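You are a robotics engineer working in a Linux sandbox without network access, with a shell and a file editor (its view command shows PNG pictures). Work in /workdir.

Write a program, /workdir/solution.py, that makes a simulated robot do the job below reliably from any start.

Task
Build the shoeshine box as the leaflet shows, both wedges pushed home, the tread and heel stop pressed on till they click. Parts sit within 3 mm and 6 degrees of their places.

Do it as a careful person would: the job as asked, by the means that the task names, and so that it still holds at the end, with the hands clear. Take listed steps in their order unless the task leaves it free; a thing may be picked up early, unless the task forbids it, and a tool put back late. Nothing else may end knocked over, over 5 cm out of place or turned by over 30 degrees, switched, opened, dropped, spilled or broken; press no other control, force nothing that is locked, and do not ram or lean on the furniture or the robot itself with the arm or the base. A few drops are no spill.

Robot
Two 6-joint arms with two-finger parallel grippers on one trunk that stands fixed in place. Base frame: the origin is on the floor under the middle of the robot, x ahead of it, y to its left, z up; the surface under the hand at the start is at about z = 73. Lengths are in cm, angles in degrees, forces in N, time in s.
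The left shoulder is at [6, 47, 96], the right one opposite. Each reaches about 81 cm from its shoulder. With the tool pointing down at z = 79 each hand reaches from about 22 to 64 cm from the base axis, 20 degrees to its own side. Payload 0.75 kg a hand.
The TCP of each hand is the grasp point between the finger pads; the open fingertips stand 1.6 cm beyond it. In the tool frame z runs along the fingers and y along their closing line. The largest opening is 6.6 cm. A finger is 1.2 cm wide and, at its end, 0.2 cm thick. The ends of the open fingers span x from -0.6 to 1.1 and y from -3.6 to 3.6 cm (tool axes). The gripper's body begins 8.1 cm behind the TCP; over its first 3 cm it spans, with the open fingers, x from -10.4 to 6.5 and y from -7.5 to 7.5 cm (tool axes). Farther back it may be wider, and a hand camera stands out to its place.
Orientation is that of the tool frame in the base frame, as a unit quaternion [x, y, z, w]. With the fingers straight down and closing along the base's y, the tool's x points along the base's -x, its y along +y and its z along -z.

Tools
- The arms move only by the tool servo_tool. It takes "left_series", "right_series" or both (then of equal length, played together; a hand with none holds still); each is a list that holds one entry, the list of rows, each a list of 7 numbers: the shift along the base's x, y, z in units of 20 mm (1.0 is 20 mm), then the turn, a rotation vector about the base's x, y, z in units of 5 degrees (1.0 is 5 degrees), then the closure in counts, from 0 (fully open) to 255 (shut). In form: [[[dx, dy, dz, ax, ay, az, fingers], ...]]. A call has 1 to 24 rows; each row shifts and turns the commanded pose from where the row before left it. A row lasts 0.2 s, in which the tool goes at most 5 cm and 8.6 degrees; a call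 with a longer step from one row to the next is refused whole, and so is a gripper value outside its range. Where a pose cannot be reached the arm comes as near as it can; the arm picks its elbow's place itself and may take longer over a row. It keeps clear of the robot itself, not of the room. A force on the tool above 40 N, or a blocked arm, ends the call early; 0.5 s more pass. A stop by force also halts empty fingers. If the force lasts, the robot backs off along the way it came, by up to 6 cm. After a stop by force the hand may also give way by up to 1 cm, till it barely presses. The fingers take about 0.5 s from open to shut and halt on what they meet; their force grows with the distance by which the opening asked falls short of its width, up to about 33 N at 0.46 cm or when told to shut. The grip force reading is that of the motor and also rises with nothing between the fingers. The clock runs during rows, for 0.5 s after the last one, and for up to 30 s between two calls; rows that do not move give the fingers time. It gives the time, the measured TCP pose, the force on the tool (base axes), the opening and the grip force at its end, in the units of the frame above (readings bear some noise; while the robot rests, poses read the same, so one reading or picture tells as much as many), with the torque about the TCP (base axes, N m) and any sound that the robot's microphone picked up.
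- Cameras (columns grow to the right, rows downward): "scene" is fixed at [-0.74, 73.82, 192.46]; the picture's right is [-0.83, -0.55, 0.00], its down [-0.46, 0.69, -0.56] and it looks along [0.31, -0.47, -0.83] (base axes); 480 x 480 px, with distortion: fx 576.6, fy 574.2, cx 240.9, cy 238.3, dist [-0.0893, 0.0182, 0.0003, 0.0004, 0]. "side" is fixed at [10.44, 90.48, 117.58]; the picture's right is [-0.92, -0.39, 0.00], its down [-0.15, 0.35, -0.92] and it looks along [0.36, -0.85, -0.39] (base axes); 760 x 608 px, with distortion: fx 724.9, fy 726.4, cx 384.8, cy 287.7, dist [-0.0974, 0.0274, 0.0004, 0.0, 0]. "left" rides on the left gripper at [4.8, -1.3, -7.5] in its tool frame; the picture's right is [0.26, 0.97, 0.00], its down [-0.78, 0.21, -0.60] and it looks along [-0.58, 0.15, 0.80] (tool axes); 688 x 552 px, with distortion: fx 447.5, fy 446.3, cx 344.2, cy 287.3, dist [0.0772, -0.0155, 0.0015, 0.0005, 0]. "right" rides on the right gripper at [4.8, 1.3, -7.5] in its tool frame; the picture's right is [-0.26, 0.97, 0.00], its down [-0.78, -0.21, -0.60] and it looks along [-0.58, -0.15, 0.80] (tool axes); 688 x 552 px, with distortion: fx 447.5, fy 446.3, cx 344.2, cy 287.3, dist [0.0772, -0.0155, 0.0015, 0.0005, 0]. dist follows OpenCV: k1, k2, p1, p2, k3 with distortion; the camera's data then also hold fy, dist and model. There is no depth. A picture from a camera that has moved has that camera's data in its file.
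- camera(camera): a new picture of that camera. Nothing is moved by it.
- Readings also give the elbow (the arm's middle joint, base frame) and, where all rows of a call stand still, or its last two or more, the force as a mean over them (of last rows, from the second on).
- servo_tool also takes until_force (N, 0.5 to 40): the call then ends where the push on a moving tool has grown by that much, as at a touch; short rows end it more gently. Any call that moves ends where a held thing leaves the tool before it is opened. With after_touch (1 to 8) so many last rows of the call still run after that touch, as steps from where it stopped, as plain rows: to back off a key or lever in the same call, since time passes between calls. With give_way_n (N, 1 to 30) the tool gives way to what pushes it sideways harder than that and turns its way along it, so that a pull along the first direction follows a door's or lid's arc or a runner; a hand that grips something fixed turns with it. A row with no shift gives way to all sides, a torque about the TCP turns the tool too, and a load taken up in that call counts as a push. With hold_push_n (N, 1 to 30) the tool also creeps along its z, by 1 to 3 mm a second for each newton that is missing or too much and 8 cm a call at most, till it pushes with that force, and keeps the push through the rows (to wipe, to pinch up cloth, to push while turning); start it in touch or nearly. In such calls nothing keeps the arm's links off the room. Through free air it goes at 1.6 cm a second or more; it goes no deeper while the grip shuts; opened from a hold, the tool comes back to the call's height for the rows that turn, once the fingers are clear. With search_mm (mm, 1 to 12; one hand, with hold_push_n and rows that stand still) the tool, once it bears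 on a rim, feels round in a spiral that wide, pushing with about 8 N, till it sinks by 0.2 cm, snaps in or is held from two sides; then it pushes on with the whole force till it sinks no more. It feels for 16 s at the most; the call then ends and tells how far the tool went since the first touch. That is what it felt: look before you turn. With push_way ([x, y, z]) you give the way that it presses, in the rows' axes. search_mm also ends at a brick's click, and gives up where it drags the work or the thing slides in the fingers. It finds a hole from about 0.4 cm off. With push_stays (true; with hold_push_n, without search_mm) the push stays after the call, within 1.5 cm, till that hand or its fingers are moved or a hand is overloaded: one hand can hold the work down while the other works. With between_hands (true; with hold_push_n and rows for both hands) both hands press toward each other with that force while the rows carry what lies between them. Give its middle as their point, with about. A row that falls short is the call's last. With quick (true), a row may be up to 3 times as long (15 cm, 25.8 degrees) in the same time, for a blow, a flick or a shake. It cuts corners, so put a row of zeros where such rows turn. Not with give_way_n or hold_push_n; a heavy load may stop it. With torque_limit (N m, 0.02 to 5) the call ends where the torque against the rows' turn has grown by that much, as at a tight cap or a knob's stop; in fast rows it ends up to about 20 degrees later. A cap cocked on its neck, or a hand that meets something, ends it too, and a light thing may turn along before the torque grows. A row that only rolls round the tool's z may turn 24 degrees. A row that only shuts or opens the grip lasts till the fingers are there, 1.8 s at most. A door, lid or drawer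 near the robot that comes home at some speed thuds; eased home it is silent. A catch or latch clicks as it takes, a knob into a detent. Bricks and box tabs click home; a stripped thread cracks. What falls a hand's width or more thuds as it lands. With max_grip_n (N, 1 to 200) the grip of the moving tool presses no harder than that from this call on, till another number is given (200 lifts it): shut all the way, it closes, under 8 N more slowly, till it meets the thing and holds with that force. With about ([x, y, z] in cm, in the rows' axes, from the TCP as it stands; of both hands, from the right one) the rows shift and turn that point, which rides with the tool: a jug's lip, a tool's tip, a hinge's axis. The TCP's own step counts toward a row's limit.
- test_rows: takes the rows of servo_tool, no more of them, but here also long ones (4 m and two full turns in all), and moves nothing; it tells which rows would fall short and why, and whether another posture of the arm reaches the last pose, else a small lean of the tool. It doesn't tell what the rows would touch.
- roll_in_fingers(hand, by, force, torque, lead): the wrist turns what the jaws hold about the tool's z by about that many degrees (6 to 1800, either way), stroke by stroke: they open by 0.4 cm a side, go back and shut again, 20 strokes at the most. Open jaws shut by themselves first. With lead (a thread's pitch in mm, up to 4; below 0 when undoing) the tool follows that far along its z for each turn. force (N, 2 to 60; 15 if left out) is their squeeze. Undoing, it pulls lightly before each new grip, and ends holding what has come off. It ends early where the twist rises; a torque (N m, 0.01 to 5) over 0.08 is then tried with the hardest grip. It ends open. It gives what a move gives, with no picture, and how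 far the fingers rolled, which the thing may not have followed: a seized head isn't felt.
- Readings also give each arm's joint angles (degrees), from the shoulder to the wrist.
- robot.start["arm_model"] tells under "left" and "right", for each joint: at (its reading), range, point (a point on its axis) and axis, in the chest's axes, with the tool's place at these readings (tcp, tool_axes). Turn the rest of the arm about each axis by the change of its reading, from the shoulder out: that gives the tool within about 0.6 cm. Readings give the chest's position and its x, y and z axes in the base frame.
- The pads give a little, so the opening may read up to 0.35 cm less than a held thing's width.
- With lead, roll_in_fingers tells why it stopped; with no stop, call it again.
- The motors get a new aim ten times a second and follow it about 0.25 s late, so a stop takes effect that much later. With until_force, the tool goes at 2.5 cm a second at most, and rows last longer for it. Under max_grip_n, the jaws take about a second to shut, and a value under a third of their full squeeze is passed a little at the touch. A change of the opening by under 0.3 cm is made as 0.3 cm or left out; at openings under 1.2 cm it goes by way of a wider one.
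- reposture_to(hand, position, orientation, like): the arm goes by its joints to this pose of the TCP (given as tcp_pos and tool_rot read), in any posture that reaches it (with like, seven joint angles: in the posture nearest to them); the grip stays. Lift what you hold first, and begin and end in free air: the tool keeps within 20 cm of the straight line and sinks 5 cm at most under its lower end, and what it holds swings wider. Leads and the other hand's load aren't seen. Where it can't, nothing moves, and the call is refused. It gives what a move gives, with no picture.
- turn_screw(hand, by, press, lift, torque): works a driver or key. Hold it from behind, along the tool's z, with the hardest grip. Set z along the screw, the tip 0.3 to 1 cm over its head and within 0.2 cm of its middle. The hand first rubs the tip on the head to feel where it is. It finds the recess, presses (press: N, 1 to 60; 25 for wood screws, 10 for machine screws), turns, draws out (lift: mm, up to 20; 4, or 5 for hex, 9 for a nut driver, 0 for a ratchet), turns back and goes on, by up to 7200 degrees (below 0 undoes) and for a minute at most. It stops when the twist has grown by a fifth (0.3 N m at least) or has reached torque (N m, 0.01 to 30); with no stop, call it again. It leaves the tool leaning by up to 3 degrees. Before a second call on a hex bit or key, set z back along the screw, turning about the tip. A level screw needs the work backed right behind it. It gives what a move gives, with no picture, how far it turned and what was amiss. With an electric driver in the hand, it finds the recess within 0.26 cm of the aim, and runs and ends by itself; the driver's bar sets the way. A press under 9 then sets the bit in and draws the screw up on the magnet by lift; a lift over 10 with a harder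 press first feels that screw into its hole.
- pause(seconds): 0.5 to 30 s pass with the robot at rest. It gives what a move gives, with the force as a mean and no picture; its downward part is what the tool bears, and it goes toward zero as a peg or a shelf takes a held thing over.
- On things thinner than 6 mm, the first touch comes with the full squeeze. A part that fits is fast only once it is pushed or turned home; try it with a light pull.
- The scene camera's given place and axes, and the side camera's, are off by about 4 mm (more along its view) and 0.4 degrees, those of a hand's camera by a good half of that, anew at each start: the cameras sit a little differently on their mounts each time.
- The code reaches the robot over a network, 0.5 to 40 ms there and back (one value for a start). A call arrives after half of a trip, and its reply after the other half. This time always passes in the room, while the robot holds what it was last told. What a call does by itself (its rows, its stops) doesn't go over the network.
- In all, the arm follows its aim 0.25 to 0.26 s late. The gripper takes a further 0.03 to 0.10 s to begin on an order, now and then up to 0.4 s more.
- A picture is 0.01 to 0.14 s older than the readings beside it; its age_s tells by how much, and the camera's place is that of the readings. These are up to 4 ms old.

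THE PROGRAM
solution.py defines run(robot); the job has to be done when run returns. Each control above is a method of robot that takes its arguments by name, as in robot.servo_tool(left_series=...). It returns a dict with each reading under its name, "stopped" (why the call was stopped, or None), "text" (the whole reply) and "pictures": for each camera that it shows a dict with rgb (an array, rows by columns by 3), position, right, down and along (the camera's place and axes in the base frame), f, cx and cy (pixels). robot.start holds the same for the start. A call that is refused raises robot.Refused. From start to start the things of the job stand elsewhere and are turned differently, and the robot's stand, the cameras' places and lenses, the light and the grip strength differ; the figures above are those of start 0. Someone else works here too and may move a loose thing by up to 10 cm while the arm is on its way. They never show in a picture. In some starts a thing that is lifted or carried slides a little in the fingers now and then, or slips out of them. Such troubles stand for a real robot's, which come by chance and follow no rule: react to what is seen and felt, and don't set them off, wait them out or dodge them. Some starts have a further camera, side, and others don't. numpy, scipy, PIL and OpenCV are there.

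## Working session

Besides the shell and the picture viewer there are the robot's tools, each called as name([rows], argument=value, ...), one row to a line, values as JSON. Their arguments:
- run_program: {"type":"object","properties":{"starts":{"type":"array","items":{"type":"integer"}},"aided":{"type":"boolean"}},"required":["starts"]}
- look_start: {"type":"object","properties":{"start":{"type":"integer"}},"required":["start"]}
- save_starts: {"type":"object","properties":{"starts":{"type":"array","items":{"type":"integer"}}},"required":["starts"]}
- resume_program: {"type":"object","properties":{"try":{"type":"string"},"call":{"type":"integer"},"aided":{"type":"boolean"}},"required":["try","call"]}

Start 0 reads:
clock: 0.0
left_tcp_pos: [33.16, 25.48, 104.25]
left_tool_rot: [0.001, 1.0, 0.004, -0.005]
left_wrist_force: [0.8, 0.0, 0.7]
left_torque: [0.01, -0.01, -0.01]
left_opening: 6.6
left_finger_force: 0.0
left_joint angles: [38.4, -1.8, 0.0, 95.5, 0.0, 87.1, 38.3]
left_elbow: [9.9, 43.9, 126.17]
right_tcp_pos: [28.67, -2.5, 94.24]
right_tool_rot: [-0.003, 1.0, -0.008, -0.003]
right_wrist_force: [-0.2, -0.1, 0.9]
right_torque: [-0.08, 0.03, 0.01]
right_opening: 6.6
right_finger_force: 0.1
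right_joint angles: [63.0, 31.1, 0.0, 67.3, 0.0, 82.6, 62.7]
right_elbow: [15.39, -28.59, 118.57]
chest position: [-0.01, 0.01, 95.99]
chest axes: [[1.0, 0.0, 0.0], [0.0, 1.0, 0.0], [0.0, 0.0, 1.0]]
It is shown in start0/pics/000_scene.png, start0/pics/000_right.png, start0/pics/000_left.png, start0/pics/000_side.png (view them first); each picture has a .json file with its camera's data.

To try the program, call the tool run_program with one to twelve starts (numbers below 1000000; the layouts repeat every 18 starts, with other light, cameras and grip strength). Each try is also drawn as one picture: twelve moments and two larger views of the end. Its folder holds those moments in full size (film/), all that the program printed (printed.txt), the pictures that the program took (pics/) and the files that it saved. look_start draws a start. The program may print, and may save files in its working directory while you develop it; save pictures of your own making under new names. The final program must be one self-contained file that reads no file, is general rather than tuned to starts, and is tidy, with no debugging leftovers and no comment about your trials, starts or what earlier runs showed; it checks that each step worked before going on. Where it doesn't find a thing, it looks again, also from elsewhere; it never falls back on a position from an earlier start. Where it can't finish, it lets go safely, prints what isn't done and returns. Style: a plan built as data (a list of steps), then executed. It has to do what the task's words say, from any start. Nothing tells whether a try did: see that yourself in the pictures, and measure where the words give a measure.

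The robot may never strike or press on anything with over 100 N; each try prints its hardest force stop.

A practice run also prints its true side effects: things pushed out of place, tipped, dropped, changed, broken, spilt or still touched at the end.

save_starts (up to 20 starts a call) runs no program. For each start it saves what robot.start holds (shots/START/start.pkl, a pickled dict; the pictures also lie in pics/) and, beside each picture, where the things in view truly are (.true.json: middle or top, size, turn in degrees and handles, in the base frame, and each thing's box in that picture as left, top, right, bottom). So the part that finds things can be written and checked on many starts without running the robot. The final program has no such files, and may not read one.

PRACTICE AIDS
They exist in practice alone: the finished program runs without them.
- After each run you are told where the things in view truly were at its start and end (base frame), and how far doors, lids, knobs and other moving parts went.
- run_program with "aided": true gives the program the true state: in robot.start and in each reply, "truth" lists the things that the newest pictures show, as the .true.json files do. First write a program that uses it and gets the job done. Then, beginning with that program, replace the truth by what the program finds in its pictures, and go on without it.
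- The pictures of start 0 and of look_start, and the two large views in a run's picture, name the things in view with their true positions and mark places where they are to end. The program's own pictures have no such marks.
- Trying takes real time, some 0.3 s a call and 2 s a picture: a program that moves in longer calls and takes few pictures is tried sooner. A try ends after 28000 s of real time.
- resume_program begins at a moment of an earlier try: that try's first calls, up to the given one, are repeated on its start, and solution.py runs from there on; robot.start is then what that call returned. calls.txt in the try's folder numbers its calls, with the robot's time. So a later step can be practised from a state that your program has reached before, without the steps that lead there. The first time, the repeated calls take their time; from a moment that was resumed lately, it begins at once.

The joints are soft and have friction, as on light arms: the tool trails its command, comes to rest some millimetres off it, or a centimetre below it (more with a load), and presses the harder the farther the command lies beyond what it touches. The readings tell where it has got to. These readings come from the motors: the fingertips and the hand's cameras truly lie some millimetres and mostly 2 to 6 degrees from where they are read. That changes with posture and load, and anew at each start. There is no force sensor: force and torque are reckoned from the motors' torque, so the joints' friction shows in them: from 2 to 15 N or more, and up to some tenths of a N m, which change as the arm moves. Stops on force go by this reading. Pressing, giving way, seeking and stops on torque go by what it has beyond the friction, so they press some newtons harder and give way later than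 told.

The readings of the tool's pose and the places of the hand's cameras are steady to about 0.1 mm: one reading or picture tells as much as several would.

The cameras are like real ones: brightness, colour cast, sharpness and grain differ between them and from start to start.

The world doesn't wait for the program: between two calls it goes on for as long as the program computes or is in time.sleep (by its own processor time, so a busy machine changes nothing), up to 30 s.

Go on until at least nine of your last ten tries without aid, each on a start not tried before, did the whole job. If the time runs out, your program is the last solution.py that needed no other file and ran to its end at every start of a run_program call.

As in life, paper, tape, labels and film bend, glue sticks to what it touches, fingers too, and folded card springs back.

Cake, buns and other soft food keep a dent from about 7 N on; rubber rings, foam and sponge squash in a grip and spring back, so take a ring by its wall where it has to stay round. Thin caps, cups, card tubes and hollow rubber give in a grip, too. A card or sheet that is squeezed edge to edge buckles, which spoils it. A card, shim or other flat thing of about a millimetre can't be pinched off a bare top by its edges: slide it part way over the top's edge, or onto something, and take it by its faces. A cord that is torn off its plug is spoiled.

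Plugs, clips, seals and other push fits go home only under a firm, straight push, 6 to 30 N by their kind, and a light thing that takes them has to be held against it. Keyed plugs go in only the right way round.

```bash
cd /workdir; ls -laR . | head -50; cat start0/pics/*.json; nproc; free -g; python3 -V; pip list 2>/dev/null | head -50
```

```text
.:
total 16
drwxr-xr-x  4 agent agent 4096 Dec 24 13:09 .
drwxr-xr-x 22 root  root  4096 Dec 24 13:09 ..
drwxr-xr-x  2 agent agent 4096 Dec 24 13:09 pics
drwxr-xr-x  3 agent agent 4096 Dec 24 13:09 start0

./pics:
total 8
drwxr-xr-x 2 agent agent 4096 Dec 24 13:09 .
drwxr-xr-x 4 agent agent 4096 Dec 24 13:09 ..

./start0:
total 12
drwxr-xr-x 3 agent agent 4096 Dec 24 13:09 .
drwxr-xr-x 4 agent agent 4096 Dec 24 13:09 ..
drwxr-xr-x 2 agent agent 4096 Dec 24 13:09 pics

./start0/pics:
total 1872
drwxr-xr-x 2 agent agent   4096 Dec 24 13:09 .
drwxr-xr-x 3 agent agent   4096 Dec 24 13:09 ..
-rw-r--r-- 1 agent agent    274 Jan  1  1970 000_left.json
-rw-r--r-- 1 agent agent 438634 Jan  1  1970 000_left.png
-rw-r--r-- 1 agent agent    276 Jan  1  1970 000_right.json
-rw-r--r-- 1 agent agent 492575 Jan  1  1970 000_right.png
-rw-r--r-- 1 agent agent    273 Jan  1  1970 000_scene.json
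-rw-r--r-- 1 agent agent 385748 Jan  1  1970 000_scene.png
-rw-r--r-- 1 agent agent    270 Jan  1  1970 000_side.json
-rw-r--r-- 1 agent agent 562334 Jan  1  1970 000_side.png
{"position": [28.49, 24.25, 111.81], "right": [-0.2558, 0.9666, 0.0124], "down": [0.7819, 0.1993, 0.5907], "along": [0.5686, 0.1608, -0.8068], "f": 447.5, "cx": 344.2, "cy": 287.3, "fy": 446.3, "dist": [0.0772, -0.0155, 0.0015, 0.0005, 0], "model": "radial", "age_s": 0.014}{"position": [24.01, -1.26, 101.67], "right": [0.2495, 0.9683, -0.0159], "down": [0.7814, -0.1915, 0.5939], "along": [0.5721, -0.1606, -0.8043], "f": 447.5, "cx": 344.2, "cy": 287.3, "fy": 446.3, "dist": [0.0772, -0.0155, 0.0015, 0.0005, 0], "model": "radial", "age_s": 0.031}{"position": [-0.74, 73.82, 192.46], "right": [-0.8327, -0.5537, 0.0], "down": [-0.4576, 0.6882, -0.563], "along": [0.3117, -0.4689, -0.8264], "f": 576.6, "cx": 240.9, "cy": 238.3, "fy": 574.2, "dist": [-0.0893, 0.0182, 0.0003, 0.0004, 0], "model": "radial", "age_s": 0.09}{"position": [10.44, 90.48, 117.58], "right": [-0.919, -0.3943, 0.0], "down": [-0.1523, 0.355, -0.9224], "along": [0.3637, -0.8476, -0.3863], "f": 724.9, "cx": 384.8, "cy": 287.7, "fy": 726.4, "dist": [-0.0974, 0.0274, 0.0004, 0.0, 0], "model": "radial", "age_s": 0.089}2
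               total        used        free      shared  buff/cache   available
Mem:               3           0           3           0           0           3
Swap:              0           0           0
Python 3.13.15
```

View /workdir/start0/pics/000_scene.png

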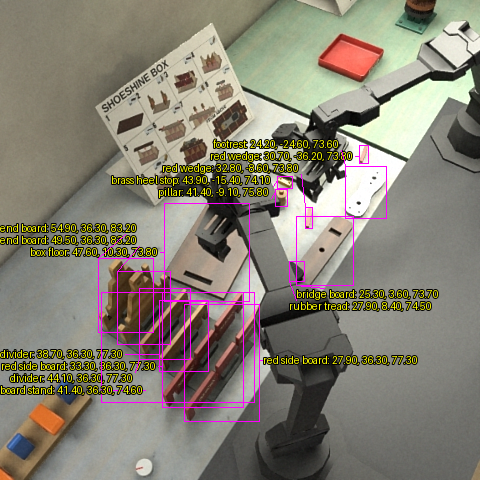

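View /workdir/start0/pics/000_right.png

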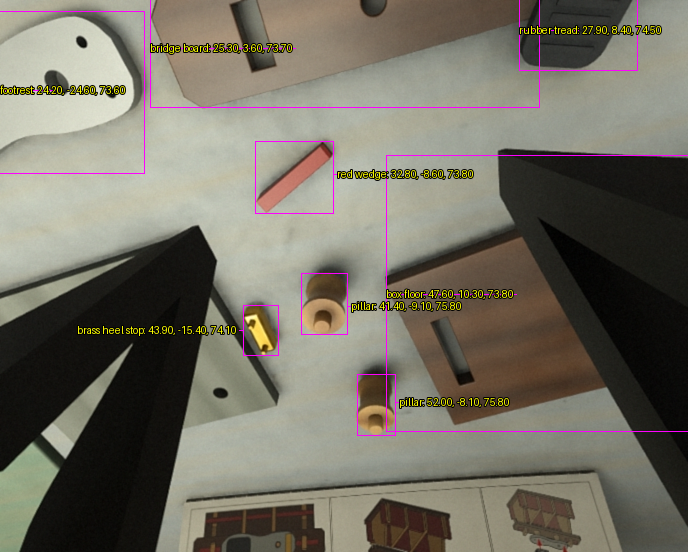

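View /workdir/start0/pics/000_left.png

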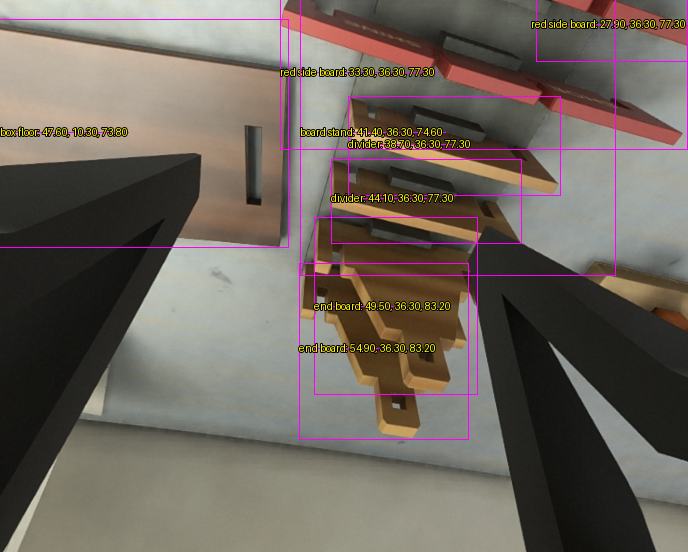

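View /workdir/start0/pics/000_side.png

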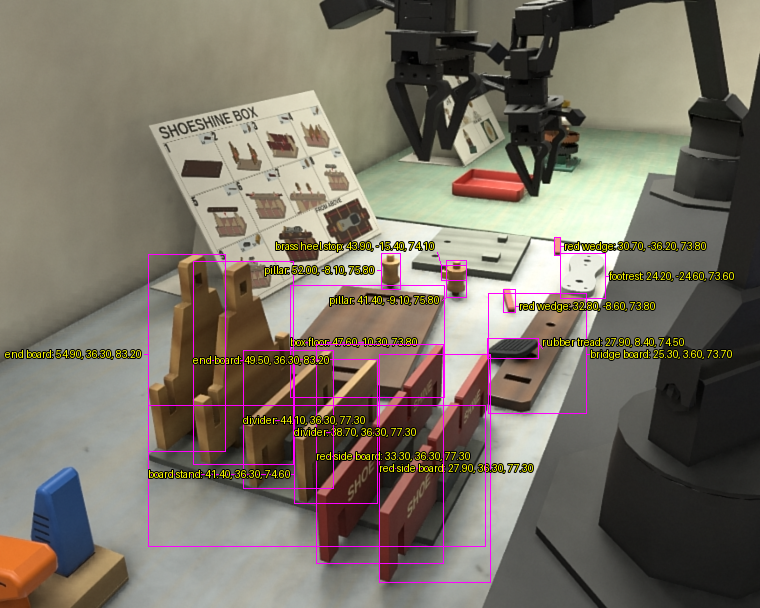

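save_starts(starts=[0,1,2,3,4,5,6,7,8,9,10,11,12,13,14,15,16,17])

```text
shots/0: start.pkl, pics/000_scene.true.json, pics/000_right.true.json, pics/000_left.true.json, pics/000_side.true.json
shots/1: start.pkl, pics/000_scene.true.json, pics/000_right.true.json, pics/000_left.true.json, pics/000_side.true.json
shots/2: start.pkl, pics/000_scene.true.json, pics/000_right.true.json, pics/000_left.true.json, pics/000_side.true.json
shots/3: start.pkl, pics/000_scene.true.json, pics/000_right.true.json, pics/000_left.true.json, pics/000_side.true.json
shots/4: start.pkl, pics/000_scene.true.json, pics/000_right.true.json, pics/000_left.true.json, pics/000_side.true.json
shots/5: start.pkl, pics/000_scene.true.json, pics/000_right.true.json, pics/000_left.true.json, pics/000_side.true.json
shots/6: start.pkl, pics/000_scene.true.json, pics/000_right.true.json, pics/000_left.true.json, pics/000_side.true.json
shots/7: start.pkl, pics/000_scene.true.json, pics/000_right.true.json, pics/000_left.true.json, pics/000_side.true.json
shots/8: start.pkl, pics/000_scene.true.json, pics/000_right.true.json, pics/000_left.true.json, pics/000_side.true.json
shots/9: start.pkl, pics/000_scene.true.json, pics/000_right.true.json, pics/000_left.true.json, pics/000_side.true.json
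shots/10: start.pkl, pics/000_scene.true.json, pics/000_right.true.json, pics/000_left.true.json, pics/000_side.true.json
shots/11: start.pkl, pics/000_scene.true.json, pics/000_right.true.json, pics/000_left.true.json, pics/000_side.true.json
shots/12: start.pkl, pics/000_scene.true.json, pics/000_right.true.json, pics/000_left.true.json, pics/000_side.true.json
shots/13: start.pkl, pics/000_scene.true.json, pics/000_right.true.json, pics/000_left.true.json, pics/000_side.true.json
shots/14: start.pkl, pics/000_scene.true.json, pics/000_right.true.json, pics/000_left.true.json, pics/000_side.true.json
shots/15: start.pkl, pics/000_scene.true.json, pics/000_right.true.json, pics/000_left.true.json, pics/000_side.true.json
shots/16: start.pkl, pics/000_scene.true.json, pics/000_right.true.json, pics/000_left.true.json, pics/000_side.true.json
shots/17: start.pkl, pics/000_scene.true.json, pics/000_right.true.json, pics/000_left.true.json, pics/000_side.true.json
```

```bash
cd /workdir; ls -la shots/0 shots/0/pics; cat shots/0/pics/000_scene.true.json; echo; python3 -c "
import pickle
d=pickle.load(open('shots/0/start.pkl','rb'))
for k,v in d.items():
    if k=='pictures':
        for c,p in v.items(): print(c,{a:(b if a!='rgb' else b.shape) for a,b in p.items()})
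    else: print(k,':',v)
"
```

```text
shots/0:
total 4272
drwxr-xr-x  3 agent agent    4096 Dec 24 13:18 .
drwxr-xr-x 20 agent agent    4096 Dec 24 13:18 ..
drwxr-xr-x  2 agent agent    4096 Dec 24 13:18 pics
-rw-r--r--  1 agent agent 4361562 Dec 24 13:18 start.pkl

shots/0/pics:
total 1904
drwxr-xr-x 2 agent agent   4096 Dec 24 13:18 .
drwxr-xr-x 3 agent agent   4096 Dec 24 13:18 ..
-rw-r--r-- 1 agent agent    274 Jan  1  1970 000_left.json
-rw-r--r-- 1 agent agent 452119 Jan  1  1970 000_left.png
-rw-r--r-- 1 agent agent   2378 Jan  1  1970 000_left.true.json
-rw-r--r-- 1 agent agent    276 Jan  1  1970 000_right.json
-rw-r--r-- 1 agent agent 507577 Jan  1  1970 000_right.png
-rw-r--r-- 1 agent agent   2378 Jan  1  1970 000_right.true.json
-rw-r--r-- 1 agent agent    273 Jan  1  1970 000_scene.json
-rw-r--r-- 1 agent agent 379768 Jan  1  1970 000_scene.png
-rw-r--r-- 1 agent agent   2584 Jan  1  1970 000_scene.true.json
-rw-r--r-- 1 agent agent    270 Jan  1  1970 000_side.json
-rw-r--r-- 1 agent agent 563905 Jan  1  1970 000_side.png
-rw-r--r-- 1 agent agent   2614 Jan  1  1970 000_side.true.json
{"time_s": 0.0, "things": [{"name": "box floor", "centre": [47.6, 10.3, 73.8], "size": [28.0, 16.0, 1.7], "yaw": -81.0, "tilt": 0, "foot_top_z": [73.0, 74.7], "box": [164, 203, 249, 301]}, {"name": "red side board", "centre": [27.9, 36.3, 77.3], "size": [28.0, 0.9, 7.0], "yaw": -90.0, "tilt": 0, "foot_top_z": [73.8, 80.8], "box": [184, 304, 259, 421]}, {"name": "red side board", "centre": [33.3, 36.3, 77.3], "size": [28.0, 0.9, 7.0], "yaw": -90.0, "tilt": 0, "foot_top_z": [73.8, 80.8], "box": [162, 292, 243, 407]}, {"name": "divider", "centre": [38.7, 36.3, 77.3], "size": [16.0, 0.9, 7.0], "yaw": -90.0, "tilt": 0, "foot_top_z": [73.8, 80.8], "box": [159, 300, 208, 371]}, {"name":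 "divider", "centre": [44.1, 36.3, 77.3], "size": [16.0, 0.9, 7.0], "yaw": -90.0, "tilt": 0, "foot_top_z": [73.8, 80.8], "box": [139, 288, 190, 359]}, {"name": "end board", "centre": [49.5, 36.3, 83.2], "size": [16.0, 1.2, 18.9], "yaw": -90.0, "tilt": 0, "foot_top_z": [73.8, 92.7], "box": [117, 271, 170, 344]}, {"name": "end board", "centre": [54.9, 36.3, 83.2], "size": [16.0, 1.2, 18.9], "yaw": -90.0, "tilt": 0, "foot_top_z": [73.8, 92.7], "box": [98, 258, 153, 332]}, {"name": "bridge board", "centre": [25.3, 3.6, 73.7], "size": [33.0, 5.5, 1.4], "yaw": -92.0, "tilt": 0, "foot_top_z": [73.0, 74.4], "box": [296, 216, 353, 285]}, {"name": "red wedge", "centre": [32.8, -8.6, 73.8], "size": [5.6, 1.0, 1.6], "yaw": -67.0, "tilt": 0, "foot_top_z": [73.0, 74.6], "box": [305, 207, 312, 228]}, {"name": "pillar", "centre": [41.4, -9.1, 75.8], "size": [3.0, 3.0, 5.6], "yaw": 8.0, "tilt": 0, "foot_top_z": [73.0, 78.6], "box": [275, 189, 287, 206]}, {"name": "red wedge", "centre": [30.7, -36.2, 73.8], "size": [5.6, 1.0, 1.6], "yaw": -79.0, "tilt": 0, "foot_top_z": [73.0, 74.6], "box": [359, 145, 368, 163]}, {"name": "pillar", "centre": [52.0, -8.1, 75.8], "size": [3.0, 3.0, 5.6], "yaw": 74.0, "tilt": 0, "foot_top_z": [73.0, 78.6]}, {"name": "footrest", "centre": [24.2, -24.6, 73.6], "size": [18.4, 5.8, 1.2], "yaw": -88.0, "tilt": 0, "foot_top_z": [73.0, 74.2], "box": [345, 166, 386, 218]}, {"name": "brass heel stop", "centre": [43.9, -15.4, 74.1], "size": [1.4, 4.0, 2.2], "yaw": 90.0, "tilt": 180, "foot_top_z": [73.0, 75.2], "box": [277, 176, 292, 188]}, {"name": "rubber tread", "centre": [27.9, 8.4, 74.5], "size": [6.2, 4.4, 1.6], "yaw": 157.0, "tilt": 20, "foot_top_z": [72.5, 76.5], "box": [289, 261, 304, 281]}, {"name": "board stand", "centre": [41.4, 36.3, 74.6], "size": [16.0,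 31.0, 3.2], "yaw": -90.0, "tilt": 0, "foot_top_z": [73.0, 76.2], "box": [101, 292, 254, 402]}]}
stopped : None
text : clock: 0.0
left_tcp_pos: [33.16, 25.48, 104.25]
left_tool_rot: [0.001, 1.0, 0.004, -0.005]
left_wrist_force: [0.8, 0.0, 0.7]
left_torque: [0.01, -0.01, -0.01]
left_opening: 6.6
left_finger_force: 0.0
left_joint angles: [38.4, -1.8, 0.0, 95.5, 0.0, 87.1, 38.3]
left_elbow: [9.9, 43.9, 126.17]
right_tcp_pos: [28.67, -2.5, 94.24]
right_tool_rot: [-0.003, 1.0, -0.008, -0.003]
right_wrist_force: [-0.2, -0.1, 0.9]
right_torque: [-0.08, 0.03, 0.01]
right_opening: 6.6
right_finger_force: 0.1
right_joint angles: [63.0, 31.1, 0.0, 67.3, 0.0, 82.6, 62.7]
right_elbow: [15.39, -28.59, 118.57]
chest position: [-0.01, 0.01, 95.99]
chest axes: [[1.0, 0.0, 0.0], [0.0, 1.0, 0.0], [0.0, 0.0, 1.0]]
clock : 0.0
left_tcp_pos : [33.16, 25.48, 104.25]
left_tool_rot : [0.001, 1.0, 0.004, -0.005]
left_wrist_force : [0.8, 0.0, 0.7]
left_torque : [0.01, -0.01, -0.01]
left_opening : 6.6
left_finger_force : 0.0
left_joint angles : [38.4, -1.8, 0.0, 95.5, 0.0, 87.1, 38.3]
left_elbow : [9.9, 43.9, 126.17]
right_tcp_pos : [28.67, -2.5, 94.24]
right_tool_rot : [-0.003, 1.0, -0.008, -0.003]
right_wrist_force : [-0.2, -0.1, 0.9]
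right_torque : [-0.08, 0.03, 0.01]
right_opening : 6.6
right_finger_force : 0.1
right_joint angles : [63.0, 31.1, 0.0, 67.3, 0.0, 82.6, 62.7]
right_elbow : [15.39, -28.59, 118.57]
chest position : [-0.01, 0.01, 95.99]
chest axes : [[1.0, 0.0, 0.0], [0.0, 1.0, 0.0], [0.0, 0.0, 1.0]]
scene {'position': array([ -0.74,  73.82, 192.46]), 'right': array([-0.8327, -0.5537,  0.    ]), 'down': array([-0.4576,  0.6882, -0.563 ]), 'along': array([ 0.3117, -0.4689, -0.8264]), 'f': 576.6, 'cx': 240.9, 'cy': 238.3, 'fy': 574.2, 'dist': array([-0.0893,  0.0182,  0.0003,  0.0004,  0.    ]), 'model': 'radial', 'age_s': 0.09, 'rgb': (480, 480, 3)}
right {'position': array([ 24.01,  -1.26, 101.67]), 'right': array([ 0.2495,  0.9683, -0.0159]), 'down': array([ 0.7814, -0.1915,  0.5939]), 'along': array([ 0.5721, -0.1606, -0.8043]), 'f': 447.5, 'cx': 344.2, 'cy': 287.3, 'fy': 446.3, 'dist': array([ 0.0772, -0.0155,  0.0015,  0.0005,  0.    ]), 'model': 'radial', 'age_s': 0.031, 'rgb': (552, 688, 3)}
left {'position': array([ 28.49,  24.25, 111.81]), 'right': array([-0.2558,  0.9666,  0.0124]), 'down': array([0.7819, 0.1993, 0.5907]), 'along': array([ 0.5686,  0.1608, -0.8068]), 'f': 447.5, 'cx': 344.2, 'cy': 287.3, 'fy': 446.3, 'dist': array([ 0.0772, -0.0155,  0.0015,  0.0005,  0.    ]), 'model': 'radial', 'age_s': 0.014, 'rgb': (552, 688, 3)}
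side {'position': array([ 10.44,  90.48, 117.58]), 'right': array([-0.919 , -0.3943,  0.    ]), 'down': array([-0.1523,  0.355 , -0.9224]), 'along': array([ 0.3637, -0.8476, -0.3863]), 'f': 724.9, 'cx': 384.8, 'cy': 287.7, 'fy': 726.4, 'dist': array([-0.0974,  0.0274,  0.0004,  0.    ,  0.    ]), 'model': 'radial', 'age_s': 0.089, 'rgb': (608, 760, 3)}
arm_model : {'left': {'at': [38.41, -1.81, 0.0, 95.55, -0.01, 87.08, 38.25], 'range': [[-175.0, 175.0], [-104.0, 70.0], [0.0, 0.0], [2.0, 178.0], [-175.0, 175.0], [-105.0, 126.0], [-175.0, 175.0]], 'point': [[6.0, 47.0, -4.8], [6.0, 47.0, 0.0], [6.0, 47.0, 0.0], [9.92, 43.89, 30.17], [25.56, 31.49, 28.87], [33.38, 25.29, 28.22], [33.26, 25.39, 17.74]], 'axis': [[0.0, 0.0, -1.0], [0.6213, 0.7836, 0.0], [0.0, 0.0, 0.0], [0.6213, 0.7836, 0.0], [-0.7819, 0.6199, 0.0652], [0.6213, 0.7836, 0.0001], [0.0112, -0.009, 0.9999]], 'slides': [False, False, False, False, False, False, False], 'tcp': [33.16, 25.47, 8.24], 'tool_axes': [[-0.9999, 0.0019, 0.0104], [0.002, 1.0, 0.009], [-0.0104, 0.009, -0.9999]]}, 'right': {'at': [63.0, 31.12, 0.0, 67.3, -0.01, 82.6, 62.68], 'range': [[-175.0, 175.0], [-104.0, 70.0], [0.0, 0.0], [2.0, 178.0], [-175.0, 175.0], [-105.0, 126.0], [-175.0, 175.0]], 'point': [[6.0, -47.0, -4.81], [6.0, -47.0, 0.0], [6.0, -47.0, 0.0], [15.35, -28.64, 22.61], [24.34, -11.02, 19.68], [28.83, -2.2, 18.21], [28.74, -2.37, 7.74]], 'axis': [[0.0, 0.0, 1.0], [-0.891, 0.454, 0.0], [0.0, 0.0, 0.0], [-0.891, 0.454, 0.0], [0.4491, 0.8814, -0.1464], [-0.891, 0.454, -0.0001], [-0.008, -0.0158, -0.9998]], 'slides': [False, False, False, False, False, False, False], 'tcp': [28.68, -2.52, -1.76], 'tool_axes': [[-1.0, -0.0048, 0.0072], [-0.0049, 0.9999, -0.0158], [-0.0072, -0.0158, -0.9998]]}}
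```

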